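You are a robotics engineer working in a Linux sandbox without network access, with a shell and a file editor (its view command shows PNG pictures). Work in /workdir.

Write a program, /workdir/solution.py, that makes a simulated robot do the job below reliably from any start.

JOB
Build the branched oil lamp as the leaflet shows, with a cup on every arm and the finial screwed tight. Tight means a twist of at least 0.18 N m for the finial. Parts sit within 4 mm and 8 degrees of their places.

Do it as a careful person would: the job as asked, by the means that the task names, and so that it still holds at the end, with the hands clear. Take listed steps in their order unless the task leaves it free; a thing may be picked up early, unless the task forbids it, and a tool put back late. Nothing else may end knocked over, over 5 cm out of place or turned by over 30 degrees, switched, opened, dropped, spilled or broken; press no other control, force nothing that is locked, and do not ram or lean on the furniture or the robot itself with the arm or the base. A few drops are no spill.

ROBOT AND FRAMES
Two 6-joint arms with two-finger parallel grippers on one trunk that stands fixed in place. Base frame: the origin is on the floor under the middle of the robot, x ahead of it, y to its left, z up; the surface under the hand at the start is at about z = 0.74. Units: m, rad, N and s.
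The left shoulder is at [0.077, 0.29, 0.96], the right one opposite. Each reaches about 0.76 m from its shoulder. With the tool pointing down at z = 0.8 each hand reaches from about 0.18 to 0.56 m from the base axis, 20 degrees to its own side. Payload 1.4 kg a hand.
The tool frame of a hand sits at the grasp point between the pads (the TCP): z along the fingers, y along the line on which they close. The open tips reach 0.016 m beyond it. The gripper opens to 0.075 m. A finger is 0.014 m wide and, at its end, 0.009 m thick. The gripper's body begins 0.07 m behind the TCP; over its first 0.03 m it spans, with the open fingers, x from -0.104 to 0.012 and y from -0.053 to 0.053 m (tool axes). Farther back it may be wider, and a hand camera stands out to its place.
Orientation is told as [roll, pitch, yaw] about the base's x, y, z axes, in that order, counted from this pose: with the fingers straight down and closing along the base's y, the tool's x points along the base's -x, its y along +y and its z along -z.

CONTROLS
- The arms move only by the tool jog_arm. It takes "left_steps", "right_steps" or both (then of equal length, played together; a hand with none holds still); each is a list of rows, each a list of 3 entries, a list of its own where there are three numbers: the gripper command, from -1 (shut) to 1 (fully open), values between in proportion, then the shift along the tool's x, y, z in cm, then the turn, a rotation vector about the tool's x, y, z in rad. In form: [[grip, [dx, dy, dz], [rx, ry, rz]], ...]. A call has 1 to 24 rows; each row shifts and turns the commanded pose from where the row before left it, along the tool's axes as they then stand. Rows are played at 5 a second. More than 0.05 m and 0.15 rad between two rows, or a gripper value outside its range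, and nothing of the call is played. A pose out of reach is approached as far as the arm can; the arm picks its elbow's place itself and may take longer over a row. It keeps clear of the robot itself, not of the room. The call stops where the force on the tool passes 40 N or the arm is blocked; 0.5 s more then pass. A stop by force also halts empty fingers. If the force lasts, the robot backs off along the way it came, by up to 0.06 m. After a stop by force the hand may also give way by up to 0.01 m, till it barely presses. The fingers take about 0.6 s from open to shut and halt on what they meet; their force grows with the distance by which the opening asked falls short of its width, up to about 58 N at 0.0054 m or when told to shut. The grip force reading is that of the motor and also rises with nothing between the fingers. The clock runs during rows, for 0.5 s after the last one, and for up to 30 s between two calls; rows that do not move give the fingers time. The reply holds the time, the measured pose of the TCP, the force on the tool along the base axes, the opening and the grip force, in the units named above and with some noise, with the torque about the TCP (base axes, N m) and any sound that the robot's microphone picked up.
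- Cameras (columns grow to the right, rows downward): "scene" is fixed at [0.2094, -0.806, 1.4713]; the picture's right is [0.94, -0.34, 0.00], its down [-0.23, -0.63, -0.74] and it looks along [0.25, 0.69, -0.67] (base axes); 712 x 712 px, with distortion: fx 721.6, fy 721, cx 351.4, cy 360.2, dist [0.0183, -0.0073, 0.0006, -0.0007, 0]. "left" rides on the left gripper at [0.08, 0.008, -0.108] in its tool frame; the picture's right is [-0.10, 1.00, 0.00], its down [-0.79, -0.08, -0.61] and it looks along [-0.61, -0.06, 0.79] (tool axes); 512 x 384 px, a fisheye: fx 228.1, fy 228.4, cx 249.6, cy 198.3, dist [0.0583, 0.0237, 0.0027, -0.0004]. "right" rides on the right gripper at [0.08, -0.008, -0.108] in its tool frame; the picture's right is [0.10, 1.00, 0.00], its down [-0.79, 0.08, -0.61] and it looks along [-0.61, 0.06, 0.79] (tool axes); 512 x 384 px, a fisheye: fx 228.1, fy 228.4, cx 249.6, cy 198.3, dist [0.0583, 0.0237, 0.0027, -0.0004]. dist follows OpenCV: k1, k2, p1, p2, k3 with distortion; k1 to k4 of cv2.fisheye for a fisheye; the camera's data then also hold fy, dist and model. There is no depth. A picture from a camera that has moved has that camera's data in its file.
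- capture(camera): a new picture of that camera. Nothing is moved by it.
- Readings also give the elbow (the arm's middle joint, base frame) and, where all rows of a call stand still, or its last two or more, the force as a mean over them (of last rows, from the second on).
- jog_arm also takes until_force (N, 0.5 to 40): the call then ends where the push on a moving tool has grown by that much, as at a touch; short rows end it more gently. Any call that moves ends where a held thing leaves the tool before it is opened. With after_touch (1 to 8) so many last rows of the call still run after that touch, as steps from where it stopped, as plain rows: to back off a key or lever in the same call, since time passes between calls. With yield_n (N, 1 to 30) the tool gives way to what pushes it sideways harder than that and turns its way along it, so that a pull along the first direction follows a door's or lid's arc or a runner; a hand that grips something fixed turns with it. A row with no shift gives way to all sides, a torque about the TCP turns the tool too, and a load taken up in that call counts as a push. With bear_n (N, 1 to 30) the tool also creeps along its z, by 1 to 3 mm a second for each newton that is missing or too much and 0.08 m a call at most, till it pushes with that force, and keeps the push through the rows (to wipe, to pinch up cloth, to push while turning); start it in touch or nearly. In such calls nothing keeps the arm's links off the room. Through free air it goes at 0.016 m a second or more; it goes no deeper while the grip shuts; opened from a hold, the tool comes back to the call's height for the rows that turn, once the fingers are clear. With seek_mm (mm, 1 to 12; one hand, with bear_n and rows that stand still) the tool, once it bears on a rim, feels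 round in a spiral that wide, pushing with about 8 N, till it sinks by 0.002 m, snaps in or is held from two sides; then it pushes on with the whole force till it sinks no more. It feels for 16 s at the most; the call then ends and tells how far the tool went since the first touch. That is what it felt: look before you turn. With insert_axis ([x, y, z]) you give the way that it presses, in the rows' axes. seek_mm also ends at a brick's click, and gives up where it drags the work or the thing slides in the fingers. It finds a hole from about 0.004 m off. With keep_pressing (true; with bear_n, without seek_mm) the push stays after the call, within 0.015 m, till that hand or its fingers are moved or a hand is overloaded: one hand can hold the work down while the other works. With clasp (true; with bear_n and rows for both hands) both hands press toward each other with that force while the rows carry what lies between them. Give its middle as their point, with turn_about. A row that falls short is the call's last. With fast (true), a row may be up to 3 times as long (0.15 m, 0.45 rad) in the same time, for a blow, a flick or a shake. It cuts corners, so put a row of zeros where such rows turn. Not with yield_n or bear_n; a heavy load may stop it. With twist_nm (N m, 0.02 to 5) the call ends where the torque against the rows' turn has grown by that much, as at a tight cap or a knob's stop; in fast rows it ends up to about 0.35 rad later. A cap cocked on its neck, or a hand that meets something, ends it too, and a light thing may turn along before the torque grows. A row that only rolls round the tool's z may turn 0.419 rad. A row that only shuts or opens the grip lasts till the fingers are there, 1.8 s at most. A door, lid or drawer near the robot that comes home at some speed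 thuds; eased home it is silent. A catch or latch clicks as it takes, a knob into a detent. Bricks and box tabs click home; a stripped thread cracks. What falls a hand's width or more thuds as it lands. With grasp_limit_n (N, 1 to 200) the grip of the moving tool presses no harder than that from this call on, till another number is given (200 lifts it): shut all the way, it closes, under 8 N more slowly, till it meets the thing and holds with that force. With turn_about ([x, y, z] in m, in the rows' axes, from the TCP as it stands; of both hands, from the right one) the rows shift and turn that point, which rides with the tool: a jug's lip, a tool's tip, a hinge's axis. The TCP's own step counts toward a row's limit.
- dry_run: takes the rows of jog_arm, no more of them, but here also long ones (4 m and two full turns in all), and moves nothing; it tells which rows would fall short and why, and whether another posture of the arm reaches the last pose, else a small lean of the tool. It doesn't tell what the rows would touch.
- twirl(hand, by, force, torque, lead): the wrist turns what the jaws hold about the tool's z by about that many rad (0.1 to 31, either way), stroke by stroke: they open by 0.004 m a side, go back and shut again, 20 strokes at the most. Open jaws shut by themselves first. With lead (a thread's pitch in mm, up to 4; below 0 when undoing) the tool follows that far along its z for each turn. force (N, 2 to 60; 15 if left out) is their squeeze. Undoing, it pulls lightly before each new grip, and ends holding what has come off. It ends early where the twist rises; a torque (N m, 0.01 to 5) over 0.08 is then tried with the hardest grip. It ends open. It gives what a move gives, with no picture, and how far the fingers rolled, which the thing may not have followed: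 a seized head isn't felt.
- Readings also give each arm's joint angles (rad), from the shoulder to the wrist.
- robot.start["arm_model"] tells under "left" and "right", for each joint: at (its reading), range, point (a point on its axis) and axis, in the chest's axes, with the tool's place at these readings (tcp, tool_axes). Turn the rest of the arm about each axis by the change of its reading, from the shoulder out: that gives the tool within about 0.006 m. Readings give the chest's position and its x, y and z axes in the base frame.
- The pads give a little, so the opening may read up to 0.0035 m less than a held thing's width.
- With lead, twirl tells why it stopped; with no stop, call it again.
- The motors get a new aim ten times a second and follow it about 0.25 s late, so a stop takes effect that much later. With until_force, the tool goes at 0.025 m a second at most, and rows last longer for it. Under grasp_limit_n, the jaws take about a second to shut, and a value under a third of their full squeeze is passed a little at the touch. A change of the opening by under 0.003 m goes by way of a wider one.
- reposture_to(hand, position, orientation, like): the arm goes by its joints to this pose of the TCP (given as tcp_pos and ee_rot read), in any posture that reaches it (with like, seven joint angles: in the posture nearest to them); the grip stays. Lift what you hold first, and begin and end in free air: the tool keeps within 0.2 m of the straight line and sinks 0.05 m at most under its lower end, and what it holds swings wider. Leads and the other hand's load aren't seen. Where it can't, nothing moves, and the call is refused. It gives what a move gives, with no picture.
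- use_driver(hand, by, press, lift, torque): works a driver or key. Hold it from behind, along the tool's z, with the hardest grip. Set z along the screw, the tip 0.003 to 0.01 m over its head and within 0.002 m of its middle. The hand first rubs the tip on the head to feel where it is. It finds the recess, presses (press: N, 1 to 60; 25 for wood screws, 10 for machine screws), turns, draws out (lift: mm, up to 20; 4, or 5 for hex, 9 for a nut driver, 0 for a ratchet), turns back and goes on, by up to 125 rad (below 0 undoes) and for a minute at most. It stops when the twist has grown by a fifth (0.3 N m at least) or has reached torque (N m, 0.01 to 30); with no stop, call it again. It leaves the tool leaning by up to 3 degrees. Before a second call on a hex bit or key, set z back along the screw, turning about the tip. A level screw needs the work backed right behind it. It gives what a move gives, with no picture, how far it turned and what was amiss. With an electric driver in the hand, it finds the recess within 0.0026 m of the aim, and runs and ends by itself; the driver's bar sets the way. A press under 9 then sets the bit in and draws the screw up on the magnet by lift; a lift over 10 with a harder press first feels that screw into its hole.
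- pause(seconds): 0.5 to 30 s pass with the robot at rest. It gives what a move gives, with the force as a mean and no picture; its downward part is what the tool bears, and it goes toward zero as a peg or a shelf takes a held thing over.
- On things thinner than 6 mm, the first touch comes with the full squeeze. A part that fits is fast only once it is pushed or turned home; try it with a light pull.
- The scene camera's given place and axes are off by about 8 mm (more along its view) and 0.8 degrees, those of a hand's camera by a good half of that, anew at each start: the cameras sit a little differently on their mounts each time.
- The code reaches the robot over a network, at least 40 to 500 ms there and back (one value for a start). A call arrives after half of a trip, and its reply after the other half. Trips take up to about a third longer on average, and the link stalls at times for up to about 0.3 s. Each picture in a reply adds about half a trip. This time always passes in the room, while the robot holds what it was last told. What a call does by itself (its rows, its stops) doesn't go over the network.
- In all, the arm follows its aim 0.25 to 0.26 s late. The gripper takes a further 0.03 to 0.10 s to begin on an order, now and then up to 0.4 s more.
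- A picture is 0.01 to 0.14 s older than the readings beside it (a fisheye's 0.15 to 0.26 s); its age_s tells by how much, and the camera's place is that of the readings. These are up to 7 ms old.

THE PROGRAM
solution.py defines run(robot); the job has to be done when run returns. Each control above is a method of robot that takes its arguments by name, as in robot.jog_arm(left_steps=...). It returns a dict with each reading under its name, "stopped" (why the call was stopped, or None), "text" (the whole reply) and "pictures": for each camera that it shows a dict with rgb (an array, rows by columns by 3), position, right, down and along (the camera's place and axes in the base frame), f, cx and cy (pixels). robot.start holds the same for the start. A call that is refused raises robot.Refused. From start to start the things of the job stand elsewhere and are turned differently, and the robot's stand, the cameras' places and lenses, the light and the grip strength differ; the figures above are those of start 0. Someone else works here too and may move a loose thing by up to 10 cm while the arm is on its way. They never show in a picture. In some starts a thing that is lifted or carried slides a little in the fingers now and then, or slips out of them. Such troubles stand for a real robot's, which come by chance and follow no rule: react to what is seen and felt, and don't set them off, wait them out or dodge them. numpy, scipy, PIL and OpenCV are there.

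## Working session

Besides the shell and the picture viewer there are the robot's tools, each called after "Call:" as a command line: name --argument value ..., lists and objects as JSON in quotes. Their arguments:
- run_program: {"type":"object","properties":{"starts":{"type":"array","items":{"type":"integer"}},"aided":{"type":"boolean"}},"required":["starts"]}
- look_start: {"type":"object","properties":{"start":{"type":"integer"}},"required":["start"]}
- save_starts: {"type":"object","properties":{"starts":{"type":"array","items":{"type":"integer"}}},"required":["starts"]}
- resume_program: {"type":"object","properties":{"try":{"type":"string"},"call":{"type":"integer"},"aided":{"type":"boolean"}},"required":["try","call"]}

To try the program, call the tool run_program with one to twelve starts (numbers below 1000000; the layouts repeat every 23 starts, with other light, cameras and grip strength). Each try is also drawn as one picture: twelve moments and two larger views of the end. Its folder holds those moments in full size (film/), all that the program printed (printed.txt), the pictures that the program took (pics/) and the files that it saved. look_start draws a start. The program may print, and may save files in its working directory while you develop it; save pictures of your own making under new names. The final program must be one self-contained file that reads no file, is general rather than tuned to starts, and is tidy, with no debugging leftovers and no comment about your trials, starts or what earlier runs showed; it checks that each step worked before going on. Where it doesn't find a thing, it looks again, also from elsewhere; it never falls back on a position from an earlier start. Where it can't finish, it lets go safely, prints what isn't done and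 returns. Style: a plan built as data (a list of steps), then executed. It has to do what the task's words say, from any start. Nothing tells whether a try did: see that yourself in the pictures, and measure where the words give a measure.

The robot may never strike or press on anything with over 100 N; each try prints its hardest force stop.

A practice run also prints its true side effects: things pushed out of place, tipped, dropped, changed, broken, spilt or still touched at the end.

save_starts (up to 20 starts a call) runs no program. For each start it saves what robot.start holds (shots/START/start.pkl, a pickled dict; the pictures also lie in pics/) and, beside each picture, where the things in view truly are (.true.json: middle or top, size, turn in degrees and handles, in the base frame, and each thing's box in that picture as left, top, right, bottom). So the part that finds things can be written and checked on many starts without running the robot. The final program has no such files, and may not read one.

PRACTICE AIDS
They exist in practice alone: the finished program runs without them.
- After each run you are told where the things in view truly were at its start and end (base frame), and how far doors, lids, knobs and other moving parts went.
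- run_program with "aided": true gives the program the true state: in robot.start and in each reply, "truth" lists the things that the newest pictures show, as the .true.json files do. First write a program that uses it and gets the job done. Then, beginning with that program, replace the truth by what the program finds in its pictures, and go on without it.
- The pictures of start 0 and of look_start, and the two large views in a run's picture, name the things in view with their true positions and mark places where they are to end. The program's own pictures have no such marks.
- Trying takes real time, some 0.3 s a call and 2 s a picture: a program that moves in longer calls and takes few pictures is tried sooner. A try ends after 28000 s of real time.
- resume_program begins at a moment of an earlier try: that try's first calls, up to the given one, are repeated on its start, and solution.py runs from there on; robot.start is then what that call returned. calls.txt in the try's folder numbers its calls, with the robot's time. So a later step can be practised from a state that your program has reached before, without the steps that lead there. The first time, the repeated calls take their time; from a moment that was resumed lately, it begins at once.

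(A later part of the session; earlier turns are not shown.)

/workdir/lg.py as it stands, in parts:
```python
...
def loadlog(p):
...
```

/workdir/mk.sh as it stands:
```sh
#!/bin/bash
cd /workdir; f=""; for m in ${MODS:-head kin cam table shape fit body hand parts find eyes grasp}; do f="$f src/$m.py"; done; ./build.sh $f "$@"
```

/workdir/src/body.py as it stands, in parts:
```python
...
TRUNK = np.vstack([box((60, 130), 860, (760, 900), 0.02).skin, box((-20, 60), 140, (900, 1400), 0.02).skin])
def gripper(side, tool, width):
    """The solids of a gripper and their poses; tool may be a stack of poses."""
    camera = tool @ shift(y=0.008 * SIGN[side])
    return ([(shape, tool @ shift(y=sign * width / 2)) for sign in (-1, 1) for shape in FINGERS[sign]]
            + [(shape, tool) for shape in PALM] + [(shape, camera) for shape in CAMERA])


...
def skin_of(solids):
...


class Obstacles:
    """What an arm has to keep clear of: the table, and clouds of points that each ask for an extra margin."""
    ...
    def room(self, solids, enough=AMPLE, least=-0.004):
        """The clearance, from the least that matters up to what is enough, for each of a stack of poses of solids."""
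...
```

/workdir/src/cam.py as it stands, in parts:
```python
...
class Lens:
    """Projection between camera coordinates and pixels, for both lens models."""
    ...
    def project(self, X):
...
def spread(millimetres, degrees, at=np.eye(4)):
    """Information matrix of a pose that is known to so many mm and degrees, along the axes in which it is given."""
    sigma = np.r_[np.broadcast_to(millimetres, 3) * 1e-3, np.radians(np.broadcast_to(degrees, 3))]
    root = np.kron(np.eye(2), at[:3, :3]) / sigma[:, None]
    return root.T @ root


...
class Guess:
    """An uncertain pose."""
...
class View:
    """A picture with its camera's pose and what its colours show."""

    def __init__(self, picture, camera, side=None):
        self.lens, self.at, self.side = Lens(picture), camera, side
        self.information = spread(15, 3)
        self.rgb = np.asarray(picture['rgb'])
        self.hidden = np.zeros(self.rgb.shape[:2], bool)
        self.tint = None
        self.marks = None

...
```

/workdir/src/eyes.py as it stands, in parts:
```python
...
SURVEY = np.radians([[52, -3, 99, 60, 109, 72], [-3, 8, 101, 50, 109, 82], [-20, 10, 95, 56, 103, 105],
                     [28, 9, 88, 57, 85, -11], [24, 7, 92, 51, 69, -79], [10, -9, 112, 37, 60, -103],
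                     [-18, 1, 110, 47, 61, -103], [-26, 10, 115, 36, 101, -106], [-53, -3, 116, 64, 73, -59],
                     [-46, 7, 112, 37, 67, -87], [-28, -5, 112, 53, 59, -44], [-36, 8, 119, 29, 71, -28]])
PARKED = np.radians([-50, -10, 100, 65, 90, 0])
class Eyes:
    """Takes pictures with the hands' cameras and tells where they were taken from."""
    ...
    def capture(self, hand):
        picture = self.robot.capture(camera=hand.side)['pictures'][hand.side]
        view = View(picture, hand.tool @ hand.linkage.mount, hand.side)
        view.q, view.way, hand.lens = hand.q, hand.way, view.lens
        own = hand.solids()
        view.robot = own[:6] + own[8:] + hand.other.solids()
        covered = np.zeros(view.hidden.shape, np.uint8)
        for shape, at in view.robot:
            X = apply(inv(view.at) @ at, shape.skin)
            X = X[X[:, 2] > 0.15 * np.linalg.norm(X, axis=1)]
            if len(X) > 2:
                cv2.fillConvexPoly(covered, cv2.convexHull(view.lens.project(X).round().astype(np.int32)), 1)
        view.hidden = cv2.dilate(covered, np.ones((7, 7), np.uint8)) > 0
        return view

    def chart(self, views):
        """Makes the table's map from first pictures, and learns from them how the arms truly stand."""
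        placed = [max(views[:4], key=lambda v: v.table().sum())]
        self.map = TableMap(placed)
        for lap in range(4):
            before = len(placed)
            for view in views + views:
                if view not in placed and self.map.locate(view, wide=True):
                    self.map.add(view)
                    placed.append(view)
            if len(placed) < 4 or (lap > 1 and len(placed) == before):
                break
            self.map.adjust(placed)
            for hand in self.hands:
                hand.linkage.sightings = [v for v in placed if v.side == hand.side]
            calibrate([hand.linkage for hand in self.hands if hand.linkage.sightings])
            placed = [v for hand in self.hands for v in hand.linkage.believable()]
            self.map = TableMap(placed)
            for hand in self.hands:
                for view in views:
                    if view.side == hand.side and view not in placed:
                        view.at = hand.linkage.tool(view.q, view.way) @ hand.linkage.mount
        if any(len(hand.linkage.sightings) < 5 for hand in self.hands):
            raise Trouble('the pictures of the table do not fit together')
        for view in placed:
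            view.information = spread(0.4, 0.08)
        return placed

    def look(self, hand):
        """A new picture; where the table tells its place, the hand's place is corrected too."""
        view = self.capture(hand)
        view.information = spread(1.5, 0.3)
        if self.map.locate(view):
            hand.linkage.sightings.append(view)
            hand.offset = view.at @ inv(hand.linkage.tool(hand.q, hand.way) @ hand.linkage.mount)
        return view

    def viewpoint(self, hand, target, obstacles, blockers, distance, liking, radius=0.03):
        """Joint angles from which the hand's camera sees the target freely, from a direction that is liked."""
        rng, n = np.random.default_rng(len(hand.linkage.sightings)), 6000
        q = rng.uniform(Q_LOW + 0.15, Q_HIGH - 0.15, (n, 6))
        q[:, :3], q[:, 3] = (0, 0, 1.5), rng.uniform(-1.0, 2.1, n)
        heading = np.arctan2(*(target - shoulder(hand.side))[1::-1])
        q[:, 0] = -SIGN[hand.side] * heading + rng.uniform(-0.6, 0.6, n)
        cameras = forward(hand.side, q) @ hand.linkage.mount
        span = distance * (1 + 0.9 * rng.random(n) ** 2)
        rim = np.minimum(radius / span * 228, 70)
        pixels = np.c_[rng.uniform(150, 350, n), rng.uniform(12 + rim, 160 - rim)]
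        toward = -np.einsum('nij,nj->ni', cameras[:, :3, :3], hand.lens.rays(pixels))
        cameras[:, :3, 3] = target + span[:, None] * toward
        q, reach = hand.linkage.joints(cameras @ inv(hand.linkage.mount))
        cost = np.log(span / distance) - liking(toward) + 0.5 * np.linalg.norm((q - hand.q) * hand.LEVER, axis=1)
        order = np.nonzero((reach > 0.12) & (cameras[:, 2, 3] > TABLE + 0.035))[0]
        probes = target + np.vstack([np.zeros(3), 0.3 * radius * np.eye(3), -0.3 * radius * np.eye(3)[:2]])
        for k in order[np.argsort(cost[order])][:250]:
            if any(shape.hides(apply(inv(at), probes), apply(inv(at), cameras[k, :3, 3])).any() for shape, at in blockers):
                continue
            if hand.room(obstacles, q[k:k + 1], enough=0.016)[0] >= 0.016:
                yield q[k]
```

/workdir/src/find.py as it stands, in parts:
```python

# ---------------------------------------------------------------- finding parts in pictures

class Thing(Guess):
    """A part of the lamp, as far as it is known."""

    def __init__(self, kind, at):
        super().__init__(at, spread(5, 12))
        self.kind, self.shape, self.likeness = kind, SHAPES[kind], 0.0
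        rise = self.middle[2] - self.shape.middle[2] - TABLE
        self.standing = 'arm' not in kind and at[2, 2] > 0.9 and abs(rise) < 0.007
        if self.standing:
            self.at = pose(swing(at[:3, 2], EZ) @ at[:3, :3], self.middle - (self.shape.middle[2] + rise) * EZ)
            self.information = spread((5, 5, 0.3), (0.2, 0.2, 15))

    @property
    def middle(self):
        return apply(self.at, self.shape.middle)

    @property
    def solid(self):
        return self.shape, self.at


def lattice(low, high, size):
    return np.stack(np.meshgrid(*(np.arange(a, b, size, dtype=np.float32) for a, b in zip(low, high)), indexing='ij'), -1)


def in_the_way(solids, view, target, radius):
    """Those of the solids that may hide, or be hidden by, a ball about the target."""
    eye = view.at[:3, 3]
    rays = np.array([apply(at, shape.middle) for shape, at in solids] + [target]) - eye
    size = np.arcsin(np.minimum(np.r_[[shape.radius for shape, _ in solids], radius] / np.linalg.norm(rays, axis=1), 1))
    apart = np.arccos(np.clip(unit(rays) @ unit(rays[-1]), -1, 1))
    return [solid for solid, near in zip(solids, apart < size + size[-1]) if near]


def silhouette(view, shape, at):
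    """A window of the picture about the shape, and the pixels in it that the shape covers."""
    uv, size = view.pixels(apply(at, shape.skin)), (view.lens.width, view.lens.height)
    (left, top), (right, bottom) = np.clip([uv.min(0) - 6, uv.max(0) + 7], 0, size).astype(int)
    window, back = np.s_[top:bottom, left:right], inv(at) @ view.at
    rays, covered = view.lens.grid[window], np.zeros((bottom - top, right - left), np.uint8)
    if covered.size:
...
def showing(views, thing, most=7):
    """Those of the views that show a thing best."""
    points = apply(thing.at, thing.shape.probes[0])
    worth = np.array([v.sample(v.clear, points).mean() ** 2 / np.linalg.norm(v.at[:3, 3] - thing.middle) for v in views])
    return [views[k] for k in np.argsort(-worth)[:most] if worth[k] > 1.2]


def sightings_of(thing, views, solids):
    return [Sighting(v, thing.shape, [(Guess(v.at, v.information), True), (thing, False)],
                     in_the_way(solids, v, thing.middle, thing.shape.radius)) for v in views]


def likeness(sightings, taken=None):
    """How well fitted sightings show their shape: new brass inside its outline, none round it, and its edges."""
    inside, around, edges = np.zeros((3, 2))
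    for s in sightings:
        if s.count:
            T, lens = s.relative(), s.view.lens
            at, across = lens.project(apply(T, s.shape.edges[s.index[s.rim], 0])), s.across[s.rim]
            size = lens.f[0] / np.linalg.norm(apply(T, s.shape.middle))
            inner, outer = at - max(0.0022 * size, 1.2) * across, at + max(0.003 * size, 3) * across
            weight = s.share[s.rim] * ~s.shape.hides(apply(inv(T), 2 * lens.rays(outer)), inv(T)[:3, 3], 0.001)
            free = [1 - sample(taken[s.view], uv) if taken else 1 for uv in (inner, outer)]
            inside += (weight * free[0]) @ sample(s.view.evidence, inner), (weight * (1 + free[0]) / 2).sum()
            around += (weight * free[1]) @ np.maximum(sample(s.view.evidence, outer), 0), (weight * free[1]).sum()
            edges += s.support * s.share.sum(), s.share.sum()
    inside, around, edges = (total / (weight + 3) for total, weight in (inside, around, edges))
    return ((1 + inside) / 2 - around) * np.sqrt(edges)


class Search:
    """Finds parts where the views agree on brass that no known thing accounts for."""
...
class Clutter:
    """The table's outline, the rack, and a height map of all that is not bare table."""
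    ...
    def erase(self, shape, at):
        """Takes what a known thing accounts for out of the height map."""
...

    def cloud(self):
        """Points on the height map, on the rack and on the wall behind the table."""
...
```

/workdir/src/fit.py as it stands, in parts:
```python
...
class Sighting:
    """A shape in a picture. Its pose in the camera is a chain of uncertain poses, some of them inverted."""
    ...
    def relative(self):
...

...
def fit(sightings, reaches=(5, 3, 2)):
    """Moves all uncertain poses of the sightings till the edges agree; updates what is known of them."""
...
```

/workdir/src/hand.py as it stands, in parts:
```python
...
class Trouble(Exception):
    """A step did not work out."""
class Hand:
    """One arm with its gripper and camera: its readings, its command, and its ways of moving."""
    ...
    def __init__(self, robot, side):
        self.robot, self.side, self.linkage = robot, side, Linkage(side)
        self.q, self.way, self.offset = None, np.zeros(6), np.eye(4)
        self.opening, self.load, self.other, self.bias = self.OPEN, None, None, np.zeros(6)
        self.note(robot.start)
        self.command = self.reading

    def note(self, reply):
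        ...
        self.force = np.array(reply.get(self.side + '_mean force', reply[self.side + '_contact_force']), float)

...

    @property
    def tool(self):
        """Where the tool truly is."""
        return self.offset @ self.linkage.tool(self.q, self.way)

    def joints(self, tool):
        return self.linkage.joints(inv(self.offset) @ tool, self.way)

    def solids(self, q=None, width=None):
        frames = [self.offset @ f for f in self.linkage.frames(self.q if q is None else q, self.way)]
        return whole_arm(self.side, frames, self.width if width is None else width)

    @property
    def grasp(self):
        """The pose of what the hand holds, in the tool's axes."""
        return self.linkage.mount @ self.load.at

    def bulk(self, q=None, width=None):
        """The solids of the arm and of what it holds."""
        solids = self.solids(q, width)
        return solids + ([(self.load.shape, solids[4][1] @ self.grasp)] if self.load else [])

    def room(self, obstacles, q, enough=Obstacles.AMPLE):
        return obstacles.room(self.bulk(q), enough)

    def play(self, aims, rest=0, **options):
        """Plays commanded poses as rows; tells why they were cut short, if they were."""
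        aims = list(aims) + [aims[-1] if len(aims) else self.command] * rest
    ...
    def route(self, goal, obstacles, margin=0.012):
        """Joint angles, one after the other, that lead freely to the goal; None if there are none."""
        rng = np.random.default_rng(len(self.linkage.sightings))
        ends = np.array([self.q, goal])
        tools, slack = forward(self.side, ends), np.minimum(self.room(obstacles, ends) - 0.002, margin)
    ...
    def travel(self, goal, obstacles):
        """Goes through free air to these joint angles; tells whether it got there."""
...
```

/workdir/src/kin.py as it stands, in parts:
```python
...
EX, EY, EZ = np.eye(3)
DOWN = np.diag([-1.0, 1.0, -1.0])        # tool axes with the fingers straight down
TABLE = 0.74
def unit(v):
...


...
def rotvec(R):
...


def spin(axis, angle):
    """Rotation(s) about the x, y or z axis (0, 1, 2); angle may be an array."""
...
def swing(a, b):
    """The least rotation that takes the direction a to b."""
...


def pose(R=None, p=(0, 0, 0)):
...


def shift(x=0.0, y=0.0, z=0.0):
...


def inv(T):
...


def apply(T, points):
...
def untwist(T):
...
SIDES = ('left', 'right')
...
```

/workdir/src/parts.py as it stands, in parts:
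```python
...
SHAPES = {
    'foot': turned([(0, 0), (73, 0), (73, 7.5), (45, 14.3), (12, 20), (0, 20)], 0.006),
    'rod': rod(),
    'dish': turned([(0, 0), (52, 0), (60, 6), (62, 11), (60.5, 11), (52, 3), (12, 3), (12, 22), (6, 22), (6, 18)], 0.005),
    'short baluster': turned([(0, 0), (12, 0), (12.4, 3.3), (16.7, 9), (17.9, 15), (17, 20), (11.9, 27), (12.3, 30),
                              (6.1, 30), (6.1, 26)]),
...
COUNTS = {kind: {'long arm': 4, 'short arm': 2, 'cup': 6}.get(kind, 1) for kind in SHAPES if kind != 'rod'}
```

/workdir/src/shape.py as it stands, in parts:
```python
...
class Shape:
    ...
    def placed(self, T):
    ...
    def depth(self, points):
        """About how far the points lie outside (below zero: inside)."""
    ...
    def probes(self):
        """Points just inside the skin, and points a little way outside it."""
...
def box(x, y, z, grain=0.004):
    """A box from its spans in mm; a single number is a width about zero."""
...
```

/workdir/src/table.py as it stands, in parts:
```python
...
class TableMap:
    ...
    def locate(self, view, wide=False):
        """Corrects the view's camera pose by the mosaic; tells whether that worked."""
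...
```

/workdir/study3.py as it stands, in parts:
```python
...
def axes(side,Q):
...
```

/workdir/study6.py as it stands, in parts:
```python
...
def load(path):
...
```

```bash
cd /workdir; cat exp/base1.py exp/e5.py dev.py dim.py mock.py mont.py build.sh; ls runs | tail -40
```

```text
import pickle, time
LOG=[]
np.set_printoptions(precision=4,suppress=True,linewidth=170)
U=np.array([1000]*3+[57.3]*3)
def keep(view,tag,hand,**k):
    LOG.append(dict(tag=tag,side=hand.side,view=dict(rgb=view.rgb,lens=(view.lens.f,view.lens.c,view.lens.k),at=view.at,information=view.information,q=view.q,way=view.way,located=view.marks is not None,hidden=np.packbits(view.hidden)),
        hands={h.side:dict(q=h.q,way=h.way,width=h.width,tool=h.tool,numbers=h.linkage.numbers,command=h.command) for h in (hand,hand.other)},**k))
def save(**k): pickle.dump(dict(log=LOG,**k),open('log.pkl','wb'))
def robot_cloud(hand): return (np.vstack([skin_of(hand.other.solids()),TRUNK]),0.015)
def begin(robot):
    hands=[Hand(robot,s) for s in SIDES]; hands[0].other,hands[1].other=hands[1],hands[0]
    eyes=Eyes(robot,hands); views=[]
    roof=np.vstack([box((250,650),(-300,200),(950,958),0.02).skin,box((0,400),1600,(0,5),0.03).placed(pose(spin(1,-np.radians(62)),(0.64,0,0.76))).skin,box((200,700),1600,(810,815),0.03).skin])
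    t0=time.time()
    print('park',hands[1].travel(PARKED,Obstacles((roof,0),robot_cloud(hands[1]))))
    for h in hands:
        O=Obstacles((roof,0),robot_cloud(h))
        for q in SURVEY:
            if h.travel(q,O): views.append(eyes.capture(h))
            else: print('no survey pose',np.degrees(q),h.reply['text'][-300:])
        h.travel(PARKED,O)
    print('survey',time.time()-t0); t0=time.time()
    placed=eyes.chart(views); print('chart',time.time()-t0,len(placed),len(views))
    for v in placed: keep(v,'survey',hands[SIDES.index(v.side)])
    return hands,eyes,placed
def tool_pose(pitch=0,yaw=0,p=(0,0,0),roll=0):
    return pose(spin(2,np.radians(yaw))@spin(1,-np.radians(pitch))@spin(0,np.radians(roll))@DOWN,p)
def run(robot):
  try:
    import io,contextlib
    f=io.StringIO()
    with contextlib.redirect_stdout(f): hands,eyes,views=begin(robot)
    open('out.txt','w').write(f.getvalue())
  finally: save(truth=robot.start.get('truth'))
import sys,pickle,json,time,os
sys.path.insert(0,'/workdir')
for f in os.environ.get('MODS','head kin cam table shape fit body hand parts find eyes grasp').split():
    exec(compile(open(f'/workdir/src/{f}.py').read(),f'/workdir/src/{f}.py','exec'))
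from mont import mont
np.set_printoptions(precision=4,suppress=True,linewidth=170)
U=np.array([1000]*3+[57.3]*3)
exec(open('/workdir/lg.py').read())
exec(open('/workdir/dev.py').read()); exec(open('crops.py').read())
import copy
class B:
    def __init__(s,at,info): s.at,s.information=at,info
UP=spread((20,20,0.4),(0.1,0.1,30))
def near(V,c,n,dmax=0.33,r=0.01):
    out=[]
    for v in V:
        d=np.linalg.norm(c-v.at[:3,3]); X=apply(inv(v.at),c[None]); uv=v.lens.project(X)
        if d<dmax and X[0,2]>0 and sample(v.clear,uv)[0]>.9 and sample(v.hidden.astype(np.float32),uv)[0]<.1 and sample(v.brass,uv+np.array([[0,0],[3,0],[0,3],[-3,0],[0,-3],[8,8],[-8,-8],[8,-8],[-8,8]])).max()>=r: out.append((d,id(v),v))
    return [v for _,_,v in sorted(out)[:n]]
def blockers(v):
    return gripper(v.side,v.at@inv(MOUNT[v.side]),0.075)[:6]
def sight(V,shape,b,brass=True):
    S=[]
    for v in V:
        v.shades; v.clear; w=copy.copy(v); w.information=spread(1,0.15) if getattr(v,'located',True) else spread(3,0.6)
        S.append(Sighting(w,shape,[(w,True),(b,False)],blockers(w),brass))
    return S
def overlay(s,px=380,half=None,found=True):
    T=s.relative(); c=apply(T,s.shape.middle); half=half or s.shape.radius*1.15
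    z=unit(c); up=T[:3,2] if abs(T[:3,2]@z)<0.97 else T[:3,0]; y=-unit(up-z*(z@up)); x=np.cross(y,z)
    u,w=np.meshgrid(*[np.linspace(-half,half,px)]*2)
    im=cv2.remap(s.view.rgb,s.view.lens.project(c+u[...,None]*x+w[...,None]*y).astype(np.float32),None,cv2.INTER_CUBIC)
    def to(d): d=d*(np.linalg.norm(c)/(d@z))[:,None]; return ((np.c_[d@x,d@y]+half)*(px-1)/2/half).round().astype(int)
    if found:
        for p,b,st in zip(to(s.view.lens.rays(s.found)),s.bare,s.strength):
            if st>0.04: cv2.circle(im,tuple(p.tolist()),1,(255,0,255) if b else (0,128,255),-1)
    for p in to(apply(T,s.shape.edges[s.index,0])): cv2.circle(im,tuple(p.tolist()),1,(0,255,0),-1)
    return im
_pieces=pieces
def dimfit(make,x0,sd,groups,rounds=4,reach=2.5):
    """groups: list of (sightings, body)"""
    global pieces
    x=np.array(x0,float); sd=np.broadcast_to(sd,x.shape)*1.0
    tid=Shape.tidied; 
    for r in range(rounds):
        rec=[]; masks=[]
        def p1(l,s): n=_pieces(l,s); rec.append(n); return n
        pieces=p1; sh=make(x); pieces=_pieces
        D=[]
        for k in range(len(x)):
            if sd[k]==0: D.append(np.zeros((len(sh.edges),3))); continue
            s2=make(x+0.002*np.eye(len(x))[k]); d,i=cKDTree(np.c_[s2.edges[:,0],0.001*s2.edges[:,1],0.001*(s2.edges[:,2]+s2.edges[:,3])]).query(np.c_[sh.edges[:,0],0.001*sh.edges[:,1],0.001*(sh.edges[:,2]+sh.edges[:,3])])
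            D.append((s2.edges[i,0]-sh.edges[:,0])/0.002*(d<2e-5)[:,None])
        D=np.array(D); H=np.diag(1/np.maximum(sd,1e-4)**2); g=H@(x-x0); R=[]
        for S,b,info in groups:
            b.information=info
            for s in S: s.shape=sh; s.view.information=spread(1,0.15) if getattr(s.view,'located',True) else spread(3,.6)
            fit(S,(reach*1.5,reach) if r==0 else (reach,))
            n=len(x); m=n+6+6*len(S); HH=np.zeros((m,m)); gg=np.zeros(m); HH[n:n+6,n:n+6]=info
            for j,s in enumerate(S):
                k=n+6+6*j; HH[k:k+6,k:k+6]=spread(.7,.12) if getattr(s.view,'located',True) else spread(3,.6)
                miss,J=s.misses(); A=np.zeros((len(miss),m)); A[:,k:k+6]=J[0]; A[:,n:n+6]=J[1]; A[:,:n]=np.einsum('kni,ni->nk',D[:,s.index],J[1][:,:3])
                w=s.share*np.clip(s.strength/0.1,0,1)**2/(1+(miss/(1.2 if r<2 else .7))**2)**2/0.25
                HH+=A.T@(A*w[:,None]); gg+=A.T@(miss*w); R.append(np.c_[miss,s.bare,s.strength])
            Kk=HH[:n,n:]@np.linalg.inv(HH[n:,n:]); H+=HH[:n,:n]-Kk@HH[n:,:n]; g+=gg[:n]-Kk@gg[n:]
        x=x-np.linalg.solve(H,g)
    R=np.vstack(R); R=R[R[:,2]>.06]
    print('   mad bare %.2f (%d) other %.2f (%d)'%(1.48*np.median(np.abs(R[R[:,1]>0,0])) if (R[:,1]>0).any() else 0,(R[:,1]>0).sum(),1.48*np.median(np.abs(R[R[:,1]==0,0])),(R[:,1]==0).sum()))
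    return x,np.sqrt(np.diag(np.linalg.inv(H)))
import pickle,numpy as np,solution as S
class Mock:
    class Refused(Exception): pass
    def __init__(s,n=0):
        s.start=pickle.load(open(f'/workdir/shots/{n}/start.pkl','rb')); s.r=dict(s.start); s.calls=0
        s.T={k:S.pose(S.Rotation.from_euler('xyz',s.r[k+'_ee_rot']).as_matrix()@S.DOWN,s.r[k+'_tcp_pos']) for k in S.SIDES}
    def jog_arm(s,**k):
        s.calls+=1
        for side in S.SIDES:
            for g,d,r in k.get(side+'_steps',[]):
                assert np.linalg.norm(d)<=5 and np.linalg.norm(r)<=0.15
                s.T[side]=s.T[side]@S.twist(np.r_[np.array(d)/100,r]); s.r[side+'_width']=0.0375*(g+1)
            s.r[side+'_tcp_pos']=s.T[side][:3,3]; s.r[side+'_ee_rot']=S.Rotation.from_matrix(s.T[side][:3,:3]@S.DOWN).as_euler('xyz')
        return dict(s.r,stopped=None,text='')
    def capture(s,camera): return s.start
if __name__=='__main__':
    import json
    m=Mock(); m.start['truth']=json.load(open('shots/0/pics/000_scene.true.json'))['things']
    def chart(self,v): self.map=S.TableMap([]); return v
    S.Eyes.chart=chart; S.save=lambda **k:0
    S.run(m); print(m.calls)
import sys,pickle,cv2,numpy as np
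def mont(ims,path,cols=4,labels=None):
    ims=[im.copy() for im in ims]
    h=max(i.shape[0] for i in ims); w=max(i.shape[1] for i in ims)
    rows=(len(ims)+cols-1)//cols
    out=np.zeros((rows*h,cols*w,3),np.uint8)
    for k,im in enumerate(ims):
        y,x=(k//cols)*h,(k%cols)*w
        out[y:y+im.shape[0],x:x+im.shape[1]]=im if im.ndim==3 else im[...,None]
        if labels: cv2.putText(out,str(labels[k]),(x+4,y+16),0,0.55,(0,255,255),1,cv2.LINE_AA)
    cv2.imwrite(path,out[...,::-1])
if __name__=='__main__':
    L=pickle.load(open(sys.argv[1],'rb')); idx=eval(sys.argv[2]) if len(sys.argv)>2 else range(len(L))
    mont([L[i]['pic']['rgb'] for i in idx],'v/m.png',int(sys.argv[3]) if len(sys.argv)>3 else 4,[f"{i} {L[i]['tag']}" for i in idx])
#!/bin/bash
cd /workdir; cat "$@" > solution.py; python3 -c "import ast;ast.parse(open('/workdir/solution.py').read())"
003_start0
004_start0
005_start0
005_start16
005_start5
006_start0
007_start1
008_start23
008_start24
008_start25
008_start26
008_start27
008_start28
008_start29
008_start30
008_start31
008_start32
008_start33
008_start34
009_start35
009_start36
009_start37
009_start38
009_start39
009_start40
009_start41
009_start42
009_start43
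009_start44
009_start45
009_start50
```

View /workdir/start0/pics/000_scene.png

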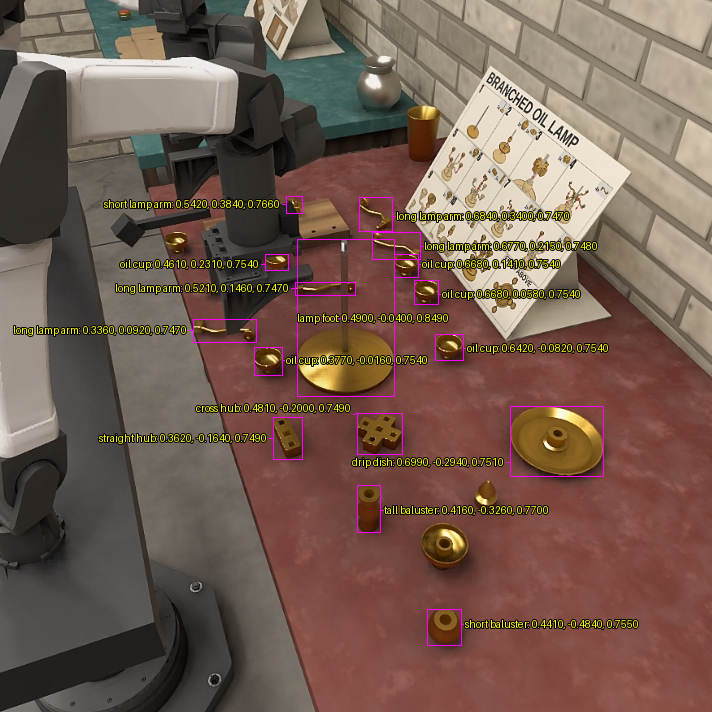

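```bash
cd /workdir; python3 -c "
import json
d=json.load(open('shots/0/pics/000_scene.true.json'))
print(d.keys())
for t in d['things']: print(t)
"; cat tdet.py; cat lg.py; ls runs/009_start45; cat runs/009_start45/calls.txt | head -20
```

```text
dict_keys(['time_s', 'things'])
{'name': 'lamp foot', 'centre': [0.49, -0.04, 0.849], 'size': [0.146, 0.146, 0.218], 'yaw': -90.0, 'tilt': 0, 'foot_top_z': [0.74, 0.958], 'box': [297, 239, 394, 396]}
{'name': 'drip dish', 'centre': [0.699, -0.294, 0.751], 'size': [0.123, 0.12, 0.022], 'yaw': 126.0, 'tilt': 0, 'foot_top_z': [0.74, 0.762], 'box': [510, 406, 603, 476]}
{'name': 'short baluster', 'centre': [0.441, -0.484, 0.755], 'size': [0.036, 0.036, 0.03], 'yaw': -53.0, 'tilt': 0, 'foot_top_z': [0.74, 0.77], 'box': [427, 609, 461, 645]}
{'name': 'cross hub', 'centre': [0.481, -0.2, 0.749], 'size': [0.058, 0.058, 0.018], 'yaw': -50.0, 'tilt': 0, 'foot_top_z': [0.74, 0.758], 'box': [357, 413, 402, 454]}
{'name': 'long lamp arm', 'centre': [0.521, 0.146, 0.747], 'size': [0.1, 0.019, 0.049], 'yaw': -10.0, 'tilt': 81, 'foot_top_z': [0.734, 0.76], 'box': [295, 282, 355, 295]}
{'name': 'oil cup', 'centre': [0.377, -0.016, 0.754], 'size': [0.041, 0.041, 0.028], 'yaw': -92.0, 'tilt': 0, 'foot_top_z': [0.74, 0.768], 'box': [254, 347, 282, 375]}
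{'name': 'long lamp arm', 'centre': [0.684, 0.34, 0.747], 'size': [0.1, 0.019, 0.049], 'yaw': 108.0, 'tilt': 81, 'foot_top_z': [0.734, 0.76], 'box': [359, 197, 392, 231]}
{'name': 'oil cup', 'centre': [0.461, 0.231, 0.754], 'size': [0.041, 0.041, 0.028], 'yaw': -161.0, 'tilt': 0, 'foot_top_z': [0.74, 0.768], 'box': [265, 254, 288, 270]}
{'name': 'long lamp arm', 'centre': [0.677, 0.215, 0.748], 'size': [0.1, 0.019, 0.049], 'yaw': 133.0, 'tilt': 90, 'foot_top_z': [0.736, 0.759], 'box': [372, 232, 420, 259]}
{'name': 'oil cup', 'centre': [0.642, -0.082, 0.754], 'size': [0.041, 0.041, 0.028], 'yaw': -145.0, 'tilt': 0, 'foot_top_z': [0.74, 0.768], 'box': [435, 334, 463, 360]}
{'name': 'long lamp arm', 'centre': [0.336, 0.092, 0.747], 'size': [0.1, 0.019, 0.049], 'yaw': -26.0, 'tilt': 81, 'foot_top_z': [0.734, 0.76], 'box': [193, 319, 256, 342]}
{'name': 'oil cup', 'centre': [0.668, 0.058, 0.754], 'size': [0.041, 0.041, 0.028], 'yaw': -154.0, 'tilt': 0, 'foot_top_z': [0.74, 0.768], 'box': [414, 280, 438, 304]}
{'name': 'tall baluster', 'centre': [0.416, -0.326, 0.77], 'size': [0.027, 0.027, 0.06], 'yaw': 58.0, 'tilt': 0, 'foot_top_z': [0.74, 0.8], 'box': [357, 485, 380, 532]}
{'name': 'straight hub', 'centre': [0.362, -0.164, 0.749], 'size': [0.058, 0.022, 0.018], 'yaw': -88.0, 'tilt': 0, 'foot_top_z': [0.74, 0.758], 'box': [273, 417, 302, 459]}
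{'name': 'short lamp arm', 'centre': [0.542, 0.384, 0.766], 'size': [0.064, 0.019, 0.049], 'yaw': -89.0, 'tilt': 9, 'foot_top_z': [0.739, 0.793], 'box': [286, 196, 302, 213]}
{'name': 'oil cup', 'centre': [0.668, 0.141, 0.754], 'size': [0.041, 0.041, 0.028], 'yaw': 155.0, 'tilt': 0, 'foot_top_z': [0.74, 0.768], 'box': [394, 254, 418, 277]}
exec(open('dev.py').read())
NAMES={'lamp foot':'foot','long lamp arm':'long arm','short lamp arm':'short arm','oil cup':'cup','drip dish':'dish'}
def draw(V,things,path,ks):
    ims=[]
    for k in ks:
        v=V[k]; im=v.rgb.copy()
        for t in things:
            w,c=silhouette(v,*t.solid)
            if c.size: im[w][(widened(c,1)-c)>0]=(0,255,0)
            uv=v.pixels(t.middle); cv2.putText(im,t.kind[:2]+t.kind.split()[-1][0]+'%d'%(t.likeness*100),(int(uv[0])+8,int(uv[1])-8),0,0.35,(0,255,255),1)
        ims.append(im[:280])
    mont(ims,path,3)
tilt=lambda f: round(float(np.degrees(np.arccos(np.clip(f.at[2,2],-1,1)))))
if __name__=='__main__':
  for n in sys.argv[1:]:
    V,D=loadlog(f'ds/{n}.pkl'); t0=time.time()
    C=Clutter(V); tc=time.time()-t0; S=Search(V,[],C); F=S.run(np.array([0.12,-0.8,TABLE-0.0325]),np.array([0.8,0.8,TABLE+0.07]),COUNTS); dt=time.time()-t0
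    for f in F: C.erase(*f.solid)
    pickle.dump((C.height.astype(np.float32),C.cloud(),[(np.ptp(s.skin,axis=0),a) for s,a in C.rack]),open(f'ds/{n}_clutter.pkl','wb'))
    E=[];miss=[]
    for t in D['truth']:
        kind=NAMES.get(t['name'],t['name']); c=np.array(t['centre'])
        d=[(np.linalg.norm((f.middle-c)[:2]),f) for f in F if f.kind==kind]
        if not d or min(x[0] for x in d)>0.045:
            miss.append((kind,t['centre'][:2],t['tilt'],[(o.kind,round(float(o.likeness),2),tilt(o)) for _,o in S.log if np.linalg.norm((o.middle-c)[:2])<0.03][:3])); continue
        f=min(d,key=lambda x:x[0])[1]; E.append((f.middle-c)[:2])
        if abs(tilt(f)-t['tilt'])>10: miss.append(('tilt',kind,t['centre'][:2],t['tilt'],tilt(f)))
    miss+=[('tilt',f.kind,tilt(f)) for f in F if 'arm' not in f.kind and tilt(f)>5]
    short={k:v-sum(f.kind==k for f in F) for k,v in COUNTS.items() if v!=sum(f.kind==k for f in F)}
    rej=[t for _,t in S.log if min(np.linalg.norm(t.middle-f.middle) for f in F)>0.05]
    print(n,'%.0f/%.0fs'%(tc,dt),len(S.log),short or '',miss or '','worst',[(f.kind,round(float(f.likeness),2)) for f in sorted(F,key=lambda f:f.likeness)[:2]],'stray',[(t.kind,round(float(t.likeness),2),t.middle[:2].round(2).tolist()) for t in sorted(rej,key=lambda t:-t.likeness)[:1]],flush=True)
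    pickle.dump([(f.kind,f.at,f.likeness,f.information) for f in F],open(f'ds/{n}_found.pkl','wb'))
def mkview(e):
    d=e['view']; f,c,k=d['lens']
    v=View(dict(rgb=d['rgb'],f=f[0],fy=f[1],cx=c[0],cy=c[1],dist=k,model='fisheye'),d['at'],e['side']); v.information=d['information']; v.q,v.way=d['q'],d['way']
    v.hidden=np.unpackbits(d['hidden']).reshape(384,512).astype(bool); v.located=d['located']; v.e=e; v.tag=e['tag']; return v
def loadlog(p):
    D=pickle.load(open(p if p.endswith('pkl') else p+'/log.pkl','rb')); return [mkview(e) for e in D['log']],D
calls.txt
film
film.png
log.pkl
out.txt
pics
printed.txt
solution.py
1 2.5 s jog_arm
2 4.9 s jog_arm
3 5.2 s capture
4 8.9 s jog_arm
5 9.1 s capture
6 11.4 s jog_arm
7 11.6 s capture
8 17.1 s jog_arm
9 17.4 s capture
10 20.5 s jog_arm
11 20.7 s capture
12 22.6 s jog_arm
13 23.0 s capture
14 25.5 s jog_arm
15 25.8 s capture
16 28.2 s jog_arm
17 28.5 s capture
18 31.9 s jog_arm
19 32.3 s capture
20 34.8 s jog_arm
```

```bash
cd /workdir
python3 - <<'E'
import re
def sub(f,a,b):
    s=open(f).read(); assert s.count(a)==1,(f,a,s.count(a)); open(f,'w').write(s.replace(a,b))
sub('src/cam.py','''    """Information matrix of a pose that is known to so many mm and degrees, along the axes in which it is given."""
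    sigma = np.r_[np.broadcast_to(millimetres, 3) * 1e-3, np.radians(np.broadcast_to(degrees, 3))]
    root = np.kron(np.eye(2), at[:3, :3]) / sigma[:, None]
    return root.T @ root
''','''    """Information matrix of a pose that is known to so many mm and degrees, in the frame in which it is given."""
    sigma = np.r_[np.broadcast_to(millimetres, 3) * 1e-3, np.radians(np.broadcast_to(degrees, 3))]
    root = np.kron(np.eye(2), at[:3, :3])
    root[:3, 3:] = np.cross(at[:3, 3], at[:3, :3].T).T
    return root.T @ (root / sigma[:, None] ** 2)
''')
sub('src/cam.py','''    def __init__(self, picture, camera, side=None):
        self.lens, self.at, self.side = Lens(picture), camera, side
''','''    def __init__(self, picture, lens, camera, side):
        self.lens, self.at, self.side = lens, camera, side
''')
sub('lg.py',"v=View(dict(rgb=d['rgb'],f=f[0],fy=f[1],cx=c[0],cy=c[1],dist=k,model='fisheye'),d['at'],e['side'])","p=dict(rgb=d['rgb'],f=f[0],fy=f[1],cx=c[0],cy=c[1],dist=k,model='fisheye'); v=View(p,LENSES.setdefault((f[0],c[0]),Lens(p)),d['at'],e['side'])")
s=open('lg.py').read(); open('lg.py','w').write('LENSES={}\n'+s)
sub('src/eyes.py',"View(picture, hand.tool @ hand.linkage.mount, hand.side)","View(picture, hand.lens, hand.place, hand.side)")
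sub('src/eyes.py',"view.q, view.way, hand.lens = hand.q, hand.way, view.lens","view.q, view.way, hand.view = hand.q, hand.way, view")
sub('src/eyes.py','''        view.robot = own[:6] + own[8:] + hand.other.solids()
''','')
sub('src/eyes.py',"for shape, at in view.robot:","for shape, at in own[:6] + own[8:] + hand.other.solids():")
sub('src/eyes.py','''        if self.map.locate(view):
            hand.linkage.sightings.append(view)
            hand.offset = view.at @ inv(hand.linkage.tool(hand.q, hand.way) @ hand.linkage.mount)
        return view
''','''        if self.map.locate(view):
            hand.trust(view)
        return view
''')
sub('src/eyes.py','''            view.information = spread(0.4, 0.08)
''','''            view.information = spread(0.4, 0.08)
        for hand in self.hands:
            hand.linkage.sightings = []
''')
sub('src/eyes.py',"rng, n = np.random.default_rng(len(hand.linkage.sightings)), 6000","rng, n = hand.rng, 6000")
sub('src/hand.py',"rng = np.random.default_rng(len(self.linkage.sightings))\n        ends =","rng, ends = self.rng,")
sub('src/hand.py','''        self.opening, self.load, self.other, self.bias = self.OPEN, None, None, np.zeros(6)
''','''        self.opening, self.guests, self.other, self.bias = self.OPEN, [], None, np.zeros(6)
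        self.lens, self.view, self.rng = Lens(robot.start['pictures'][side]), None, np.random.default_rng(0)
''')
sub('src/hand.py','''    @property
    def grasp(self):
        """The pose of what the hand holds, in the tool's axes."""
        return self.linkage.mount @ self.load.at

    def bulk(self, q=None, width=None):
        """The solids of the arm and of what it holds."""
        solids = self.solids(q, width)
        return solids + ([(self.load.shape, solids[4][1] @ self.grasp)] if self.load else [])
''','''    @property
    def place(self):
        """Where the camera truly is."""
        return self.tool @ self.linkage.mount

    @property
    def chain(self):
        return [(self.view, False)]

    def trust(self, view):
        """Corrects the hand's place by that of its newest picture."""
        self.offset = view.at @ inv(self.linkage.tool(view.q, view.way) @ self.linkage.mount)

    @property
    def load(self):
        return self.guests[0] if self.guests else None

    @property
    def grasp(self):
        """The tool's pose on what it holds."""
        return inv(self.linkage.mount @ self.load.at)

    def bulk(self, q=None, width=None):
        """The solids of the arm and of what it holds."""
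        solids, back = self.solids(q, width), inv(self.tool)
        return solids + [(thing.shape, solids[4][1] @ back @ thing.place) for load in self.guests for thing in load.family]
''')
sub('src/body.py',"[(shape, tool @ shift(y=sign * width / 2))","[(shape, tool @ pose(p=np.multiply.outer(sign * width / 2, EY)))")
s=open('src/find.py').read()
a=s.index('class Thing(Guess)'); b=s.index('def lattice')
s=s[:a]+'''class Thing(Guess):
    """A part of the lamp. Its pose counts from its host: the part it sits on, a hand's camera, or else the room."""

    def __init__(self, kind, at):
        super().__init__(at, spread(5, 12))
        self.kind, self.shape, self.likeness = kind, SHAPES[kind], 0.0
        self.host, self.guests, self.doubt = None, [], spread(2, 3)
        rise = self.middle[2] - self.shape.middle[2] - TABLE
        self.standing = 'arm' not in kind and at[2, 2] > 0.9 and abs(rise) < 0.007
        if self.standing:
            self.at = pose(swing(at[:3, 2], EZ) @ at[:3, :3], self.middle - (self.shape.middle[2] + rise) * EZ)
            self.information, self.doubt = spread((5, 5, 0.3), (0.2, 0.2, 15)), STANDING

    def put(self, host, place, doubt):
        """Gives the thing a new host, and a doubt that each later fit of its pose begins with."""
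        if self.host:
            self.host.guests.remove(self)
        self.host, self.at, self.doubt = host, inv(host.place) @ place if host else place, doubt
        if host:
            host.guests.append(self)

    @property
    def place(self):
        return self.host.place @ self.at if self.host else self.at

    @property
    def chain(self):
        return (self.host.chain if self.host else []) + [(self, False)]

    @property
    def family(self):
        return [self] + [thing for guest in self.guests for thing in guest.family]

    @property
    def middle(self):
        return apply(self.place, self.shape.middle)

    @property
    def solid(self):
        return self.shape, self.place


'''+s[b:]
s=s.replace('finding parts in pictures\n\n','finding parts in pictures\n\nSTANDING = spread((2, 2, 0.2), (0.1, 0.1, 3))\n\n\n')
s=s.replace("points = apply(thing.at, thing.shape.probes[0])","points = apply(thing.place, thing.shape.probes[0])")
s=s.replace('''[(Guess(v.at, v.information), True), (thing, False)],
                     in_the_way(solids, v, thing.middle, thing.shape.radius)) for v in views]''','''[(Guess(v.at, v.information), True)] + thing.chain,
                     in_the_way(solids, v, thing.middle, thing.shape.radius), thing.kind != 'rod') for v in views]''')
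open('src/find.py','w').write(s)
E
grep -n "rng, ends" -A2 src/hand.py
cat > t3.py <<'E'
exec(open('dev.py').read())
for n in sys.argv[1:]:
    V,D=loadlog(f'ds/{n}.pkl'); F=[Thing(k,a) for k,a,_,_ in pickle.load(open(f'ds/{n}_found.pkl','rb'))]
    foot=[f for f in F if f.kind=='foot'][0]; tr=[t for t in D['truth'] if t['name']=='lamp foot']
    res=[]; t0=time.time()
    for yaw in np.radians(np.arange(0,90,15)):
        rod=Thing('rod',pose(spin(2,yaw),foot.at[:3,3])); rod.information=spread((1,1,.3),(.2,.2,10))
        S=sightings_of(rod,showing(V,rod),[f.solid for f in F]); fit(S,(3,2))
        res.append((sum(s.support*s.count for s in S)/sum(s.count for s in S),np.degrees(np.arctan2(rod.at[1,0],rod.at[0,0]))%90,(rod.at[:3,3]-foot.at[:3,3])*1000))
    res.sort(key=lambda r:-r[0])
    print(n,tr and tr[0]['yaw']%90,' '.join('%.1f(%.2f)'%(r[1],r[0]) for r in res),res[0][2].round(1),'%.1fs'%(time.time()-t0))
E
export OMP_NUM_THREADS=1; python3 t3.py 23 24 25 26 27 28 29 30 31 32 33 34
```

```text
111:        rng, ends = self.rng, np.array([self.q, goal])
112-        tools, slack = forward(self.side, ends), np.minimum(self.room(obstacles, ends) - 0.002, margin)
113-        away = [moved(T, d) for T in tools for d in (0.05 * EZ, 0.12 * EZ, 0.2 * EZ, -0.07 * T[:3, 2])]
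23 0.0 43.3(0.54) 4.5(0.53) 0.9(0.52) 3.0(0.51) 34.4(0.48) 71.7(0.46) [-0.2  0.1 -0. ] 1.1s
24 0.0 89.8(0.70) 0.9(0.69) 89.2(0.66) 78.5(0.54) 17.0(0.52) 25.4(0.50) [-1.3 -0.1 -0. ] 0.9s
25 3.0 44.8(0.55) 6.8(0.53) 4.5(0.53) 6.2(0.53) 49.6(0.52) 51.4(0.51) [-0.6 -0.7 -0. ] 0.9s
26 62.0 52.4(0.56) 58.7(0.53) 56.8(0.53) 55.4(0.52) 85.1(0.48) 85.7(0.48) [-0.6 -0.2  0.2] 0.8sTraceback (most recent call last):
  File "/workdir/t3.py", line 3, in <module>
    V,D=loadlog(f'ds/{n}.pkl'); F=[Thing(k,a) for k,a,_,_ in pickle.load(open(f'ds/{n}_found.pkl','rb'))]
                                                  ^^^^^^^
ValueError: too many values to unpack (expected 4)
```

```bash
cd /workdir; cat > src/bench.py <<'E'


# ---------------------------------------------------------------- what is known of the table

UNSEEN = np.vstack([box((250, 650), (-300, 200), (950, 958), 0.02).skin, box((200, 700), 1600, (810, 815), 0.03).skin,
                    box((0, 400), 1600, (0, 5), 0.03).placed(pose(spin(1, -1.08), (0.64, 0, 0.76))).skin])


class Bench:
    """The hands, the things on the table, and what stands in the way."""
    LOW, HIGH = np.array([0.12, -0.8, TABLE - 0.0325]), np.array([0.8, 0.8, TABLE + 0.07])

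    def __init__(self, robot):
        self.hands = [Hand(robot, side) for side in SIDES]
        self.hands[0].other, self.hands[1].other = self.hands[::-1]
        self.eyes, self.things, self.rng = Eyes(robot, self.hands), [], np.random.default_rng(0)
        self.fixed = Obstacles((UNSEEN, 0))

    def of_kind(self, kind):
        return [thing for thing in self.things if thing.kind == kind]

    def solids(self, without=()):
        return [thing.solid for thing in self.things if thing not in without]

    def obstacles(self, without=()):
        return self.fixed + Obstacles((skin_of(self.solids(without)), 0), (TRUNK, 0.015))

    def around(self, hand):
        """All that a hand has to keep clear of."""
        carried = hand.load.family if hand.load else ()
        return self.obstacles(carried) + Obstacles((skin_of(hand.other.solids()), 0.015))

    def go(self, hand, q):
        """Brings a hand to these joint angles through free air; the other hand makes way if it has to."""
        if not hand.travel(q, self.around(hand)):
            self.park(hand.other)
            if not hand.travel(q, self.around(hand)):
                raise Trouble(f'the {hand.side} hand finds no way')

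    def park(self, hand):
        if np.abs(hand.q - PARKED).max() > 0.1:
            hand.travel(PARKED, self.around(hand))

    def survey(self):
        """Looks all over the table, and finds the parts."""
        views = []
        for hand in self.hands:
            self.park(hand.other)
            views += [self.eyes.capture(hand) for q in SURVEY if hand.travel(q, self.around(hand))]
        self.park(self.hands[-1])
        views = self.eyes.chart(views)
        self.clutter = Clutter(views)
        self.things = Search(views, [], self.clutter).run(self.LOW, self.HIGH, COUNTS)
        for thing in self.things:
            self.clutter.erase(*thing.solid)
        self.fixed = Obstacles((self.clutter.cloud(), 0.002))
        for foot in self.of_kind('foot'):
            self.things.append(Thing('rod', foot.at))
            self.things[-1].put(foot, foot.at, spread(0.2, 0.1))

    def refit(self, things, views, reaches=(5, 3, 2)):
        """Fits things to new pictures; gives each thing's sightings."""
        seen = {}
        for thing in things:
            for link, _ in thing.chain:
                link.information = getattr(link, 'doubt', link.information)
            others = self.solids([thing])
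            seen[thing] = [Sighting(view, thing.shape, [(view, True)] + thing.chain,
                                    in_the_way(others, view, thing.middle, thing.shape.radius), thing.kind != 'rod')
                           for view in views]
        fit([s for sightings in seen.values() for s in sightings], reaches)
        for hand in self.hands:
            if hand.view in views and (hand.view.q == hand.q).all():
                hand.trust(hand.view)
        return seen

    def watch(self, hand, target, liking, distance=0.13, radius=0.03, avoid=Obstacles()):
        """Brings a hand's camera to where it sees a point from a direction that is liked; tells whether it did."""
        obstacles = self.around(hand) + avoid
        blockers = [(shape, at) for shape, at in self.solids() + hand.other.solids() + self.clutter.rack
                    if shape.depth(apply(inv(at), target)) > 0.012]
        for q, _ in zip(self.eyes.viewpoint(hand, target, obstacles, blockers, distance, liking, radius), range(3)):
            if hand.travel(q, obstacles):
                return True
        return False
E
cat > exp/dbg.py <<'E'


import pickle, time, io, os, sys, traceback, builtins
np.set_printoptions(precision=2,suppress=True,linewidth=170)
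U=np.array([1000]*3+[57.3]*3)
class Counting:
    def __init__(s,robot,n=0): s._r,s.n,s.start,s.Refused,s.last=robot,n,robot.start,robot.Refused,robot.start; s.wait=0
    def __getattr__(s,name):
        f=getattr(s._r,name)
        def call(**k):
            t=time.time(); s.n+=1; s.last=f(**k); s.wait+=time.time()-t
            if s.last.get('truth'): s.truth=s.last['truth']
            if s.last.get('stopped'): log('   STOP',name,s.last['stopped'])
            return s.last
        return call
R=None; LOGF=open('log.txt','w'); T0=time.time()
def log(*a): builtins.print('%d|%.0f'%(R.n,R.last['t']),*a,file=LOGF,flush=True)
def statics():
    d={('shape',k):v for k,v in SHAPES.items()}; d['robot',]=R
    d.update({('class',k):v for k,v in globals().items() if isinstance(v,type) and v.__module__==Thing.__module__})
    return d
def checkpoint(name,obj):
    ids={id(v):k for k,v in statics().items()}
    class P(pickle.Pickler):
        def persistent_id(s,o): return ids.get(id(o))
    for h in obj[0].hands:
        h.reply=None
        if h.view:
            for k in ('clear','shades','brass','evidence'): h.view.__dict__.pop(k,None)
        h.lens._grid=None
    import gzip
    with gzip.open(f'ck_{name}.pkl','wb',1) as f: P(f).dump((R.n,obj))
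    log('checkpoint',name,'real %.0f wait %.0f cpu %.0f'%(time.time()-T0,R.wait,time.process_time()))
def restore(path):
    d=statics()
    class Un(pickle.Unpickler):
        def persistent_load(s,k): return d[k]
    import gzip
    R.n,obj=Un(gzip.open(path,'rb')).load()
    for h in obj[0].hands:
        was=h.reading; h.note(R.start); log('restored',h.side,untwist(inv(was)@h.reading)*U)
    return obj
def overlay(s,px=256,half=None):
    T=s.relative(); c=apply(T,s.shape.middle); half=half or min(max(s.shape.radius*1.2,0.03),0.07)
    if s.shape is SHAPES['rod']: c,half=apply(T,np.array([0,0,0.19])),0.04
    z=unit(c); y=unit(EY-z*(z@EY)); x=np.cross(y,z)
    u,w=np.meshgrid(*[np.linspace(-half,half,px)]*2)
    im=cv2.remap(s.view.rgb,s.view.lens.project(c+u[...,None]*x+w[...,None]*y).astype(np.float32),None,cv2.INTER_CUBIC)
    if s.count:
        d=apply(T,s.shape.edges[s.index,0]); d=d*(np.linalg.norm(c)/(d@z))[:,None]
        for a,b in ((np.c_[d@x,d@y]+half)*(px-1)/2/half).round().astype(int):
            if 0<=a<px and 0<=b<px: im[b,a]=(0,255,0)
    return im
def snap(seen,tag=''):
    ims=[overlay(s) for S in seen.values() for s in S if s.count]
    if ims:
        im=np.hstack(ims[:6]).copy(); cv2.putText(im,f'{R.n} {tag}',(3,14),0,0.45,(0,255,255),1); os.makedirs('ov',exist_ok=True); cv2.imwrite(f'ov/{R.n:04d}{tag}.jpg',im[...,::-1])
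_refit=Bench.refit
def refit(self,things,views,*a,**k):
    before={t:t.place for t in things}; seen=_refit(self,things,views,*a,**k)
    log('  fit',' | '.join('%s %s s=%s'%(t.kind,(np.r_[t.middle-apply(before[t],t.shape.middle),rotvec(t.place[:3,:3]@before[t][:3,:3].T)]*U).round(1),','.join('%.2f/%d'%(s.support,s.count) for s in S)) for t,S in seen.items()),'loc',[int(v.marks is not None) for v in views])
    snap(seen); return seen
Bench.refit=refit
def tool_pose(pitch=0,yaw=0,p=(0,0,0),roll=0):
    return pose(spin(2,np.radians(yaw))@spin(1,-np.radians(pitch))@spin(0,np.radians(roll))@DOWN,p)
def truth(name): return [(t['centre'],t['yaw'],t['tilt']) for t in getattr(R,'truth',[]) if name in t['name']]
def run(robot):
    global R
    R=Counting(robot)
    try: main(R)
    except Exception: log(traceback.format_exc()); builtins.print('EXC',traceback.format_exc()[-300:])
    log('end real %.0f wait %.0f cpu %.0f'%(time.time()-T0,R.wait,time.process_time()))
E
cat > exp/e6.py <<'E'
def main(robot):
    bench=Bench(robot); bench.survey(); checkpoint('boot',(bench,))
    for t in bench.things: log(t.kind,t.middle,'%.2f'%t.likeness,'tilt %.0f'%np.degrees(np.arccos(np.clip(t.place[2,2],-1,1))))
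    rod=bench.of_kind('rod')[0]; foot=rod.host; top=apply(rod.place,np.array([0,0,0.175])); views=[]
    for h in bench.hands:
        for az in (-100,-160) if h.side=='right' else (100,160):
            d=np.array([np.cos(np.radians(az)),np.sin(np.radians(az)),0.35])
            ok=bench.watch(h,top,lambda t:4*t@unit(d),0.11)
            log(h.side,az,ok,unit(h.place[:3,3]-top),np.linalg.norm(h.place[:3,3]-top))
            if ok: views.append(bench.eyes.look(h))
        bench.park(h)
    checkpoint('rod',(bench,views))
    at=foot.at
    for yaw in range(0,90,15):
        foot.at=at@pose(spin(2,np.radians(yaw))); rod.at=np.eye(4)
        seen=bench.refit([rod,foot],views); snap(seen,'y%d'%yaw); log(yaw,np.degrees(np.arctan2(rod.place[1,0],rod.place[0,0]))%90)
E
sed -i 's/eyes grasp}/eyes grasp bench}/' mk.sh; sed -i "s/eyes grasp')/eyes grasp bench')/" dev.py; ./mk.sh exp/dbg.py exp/e6.py
```

```text
(no output)
```

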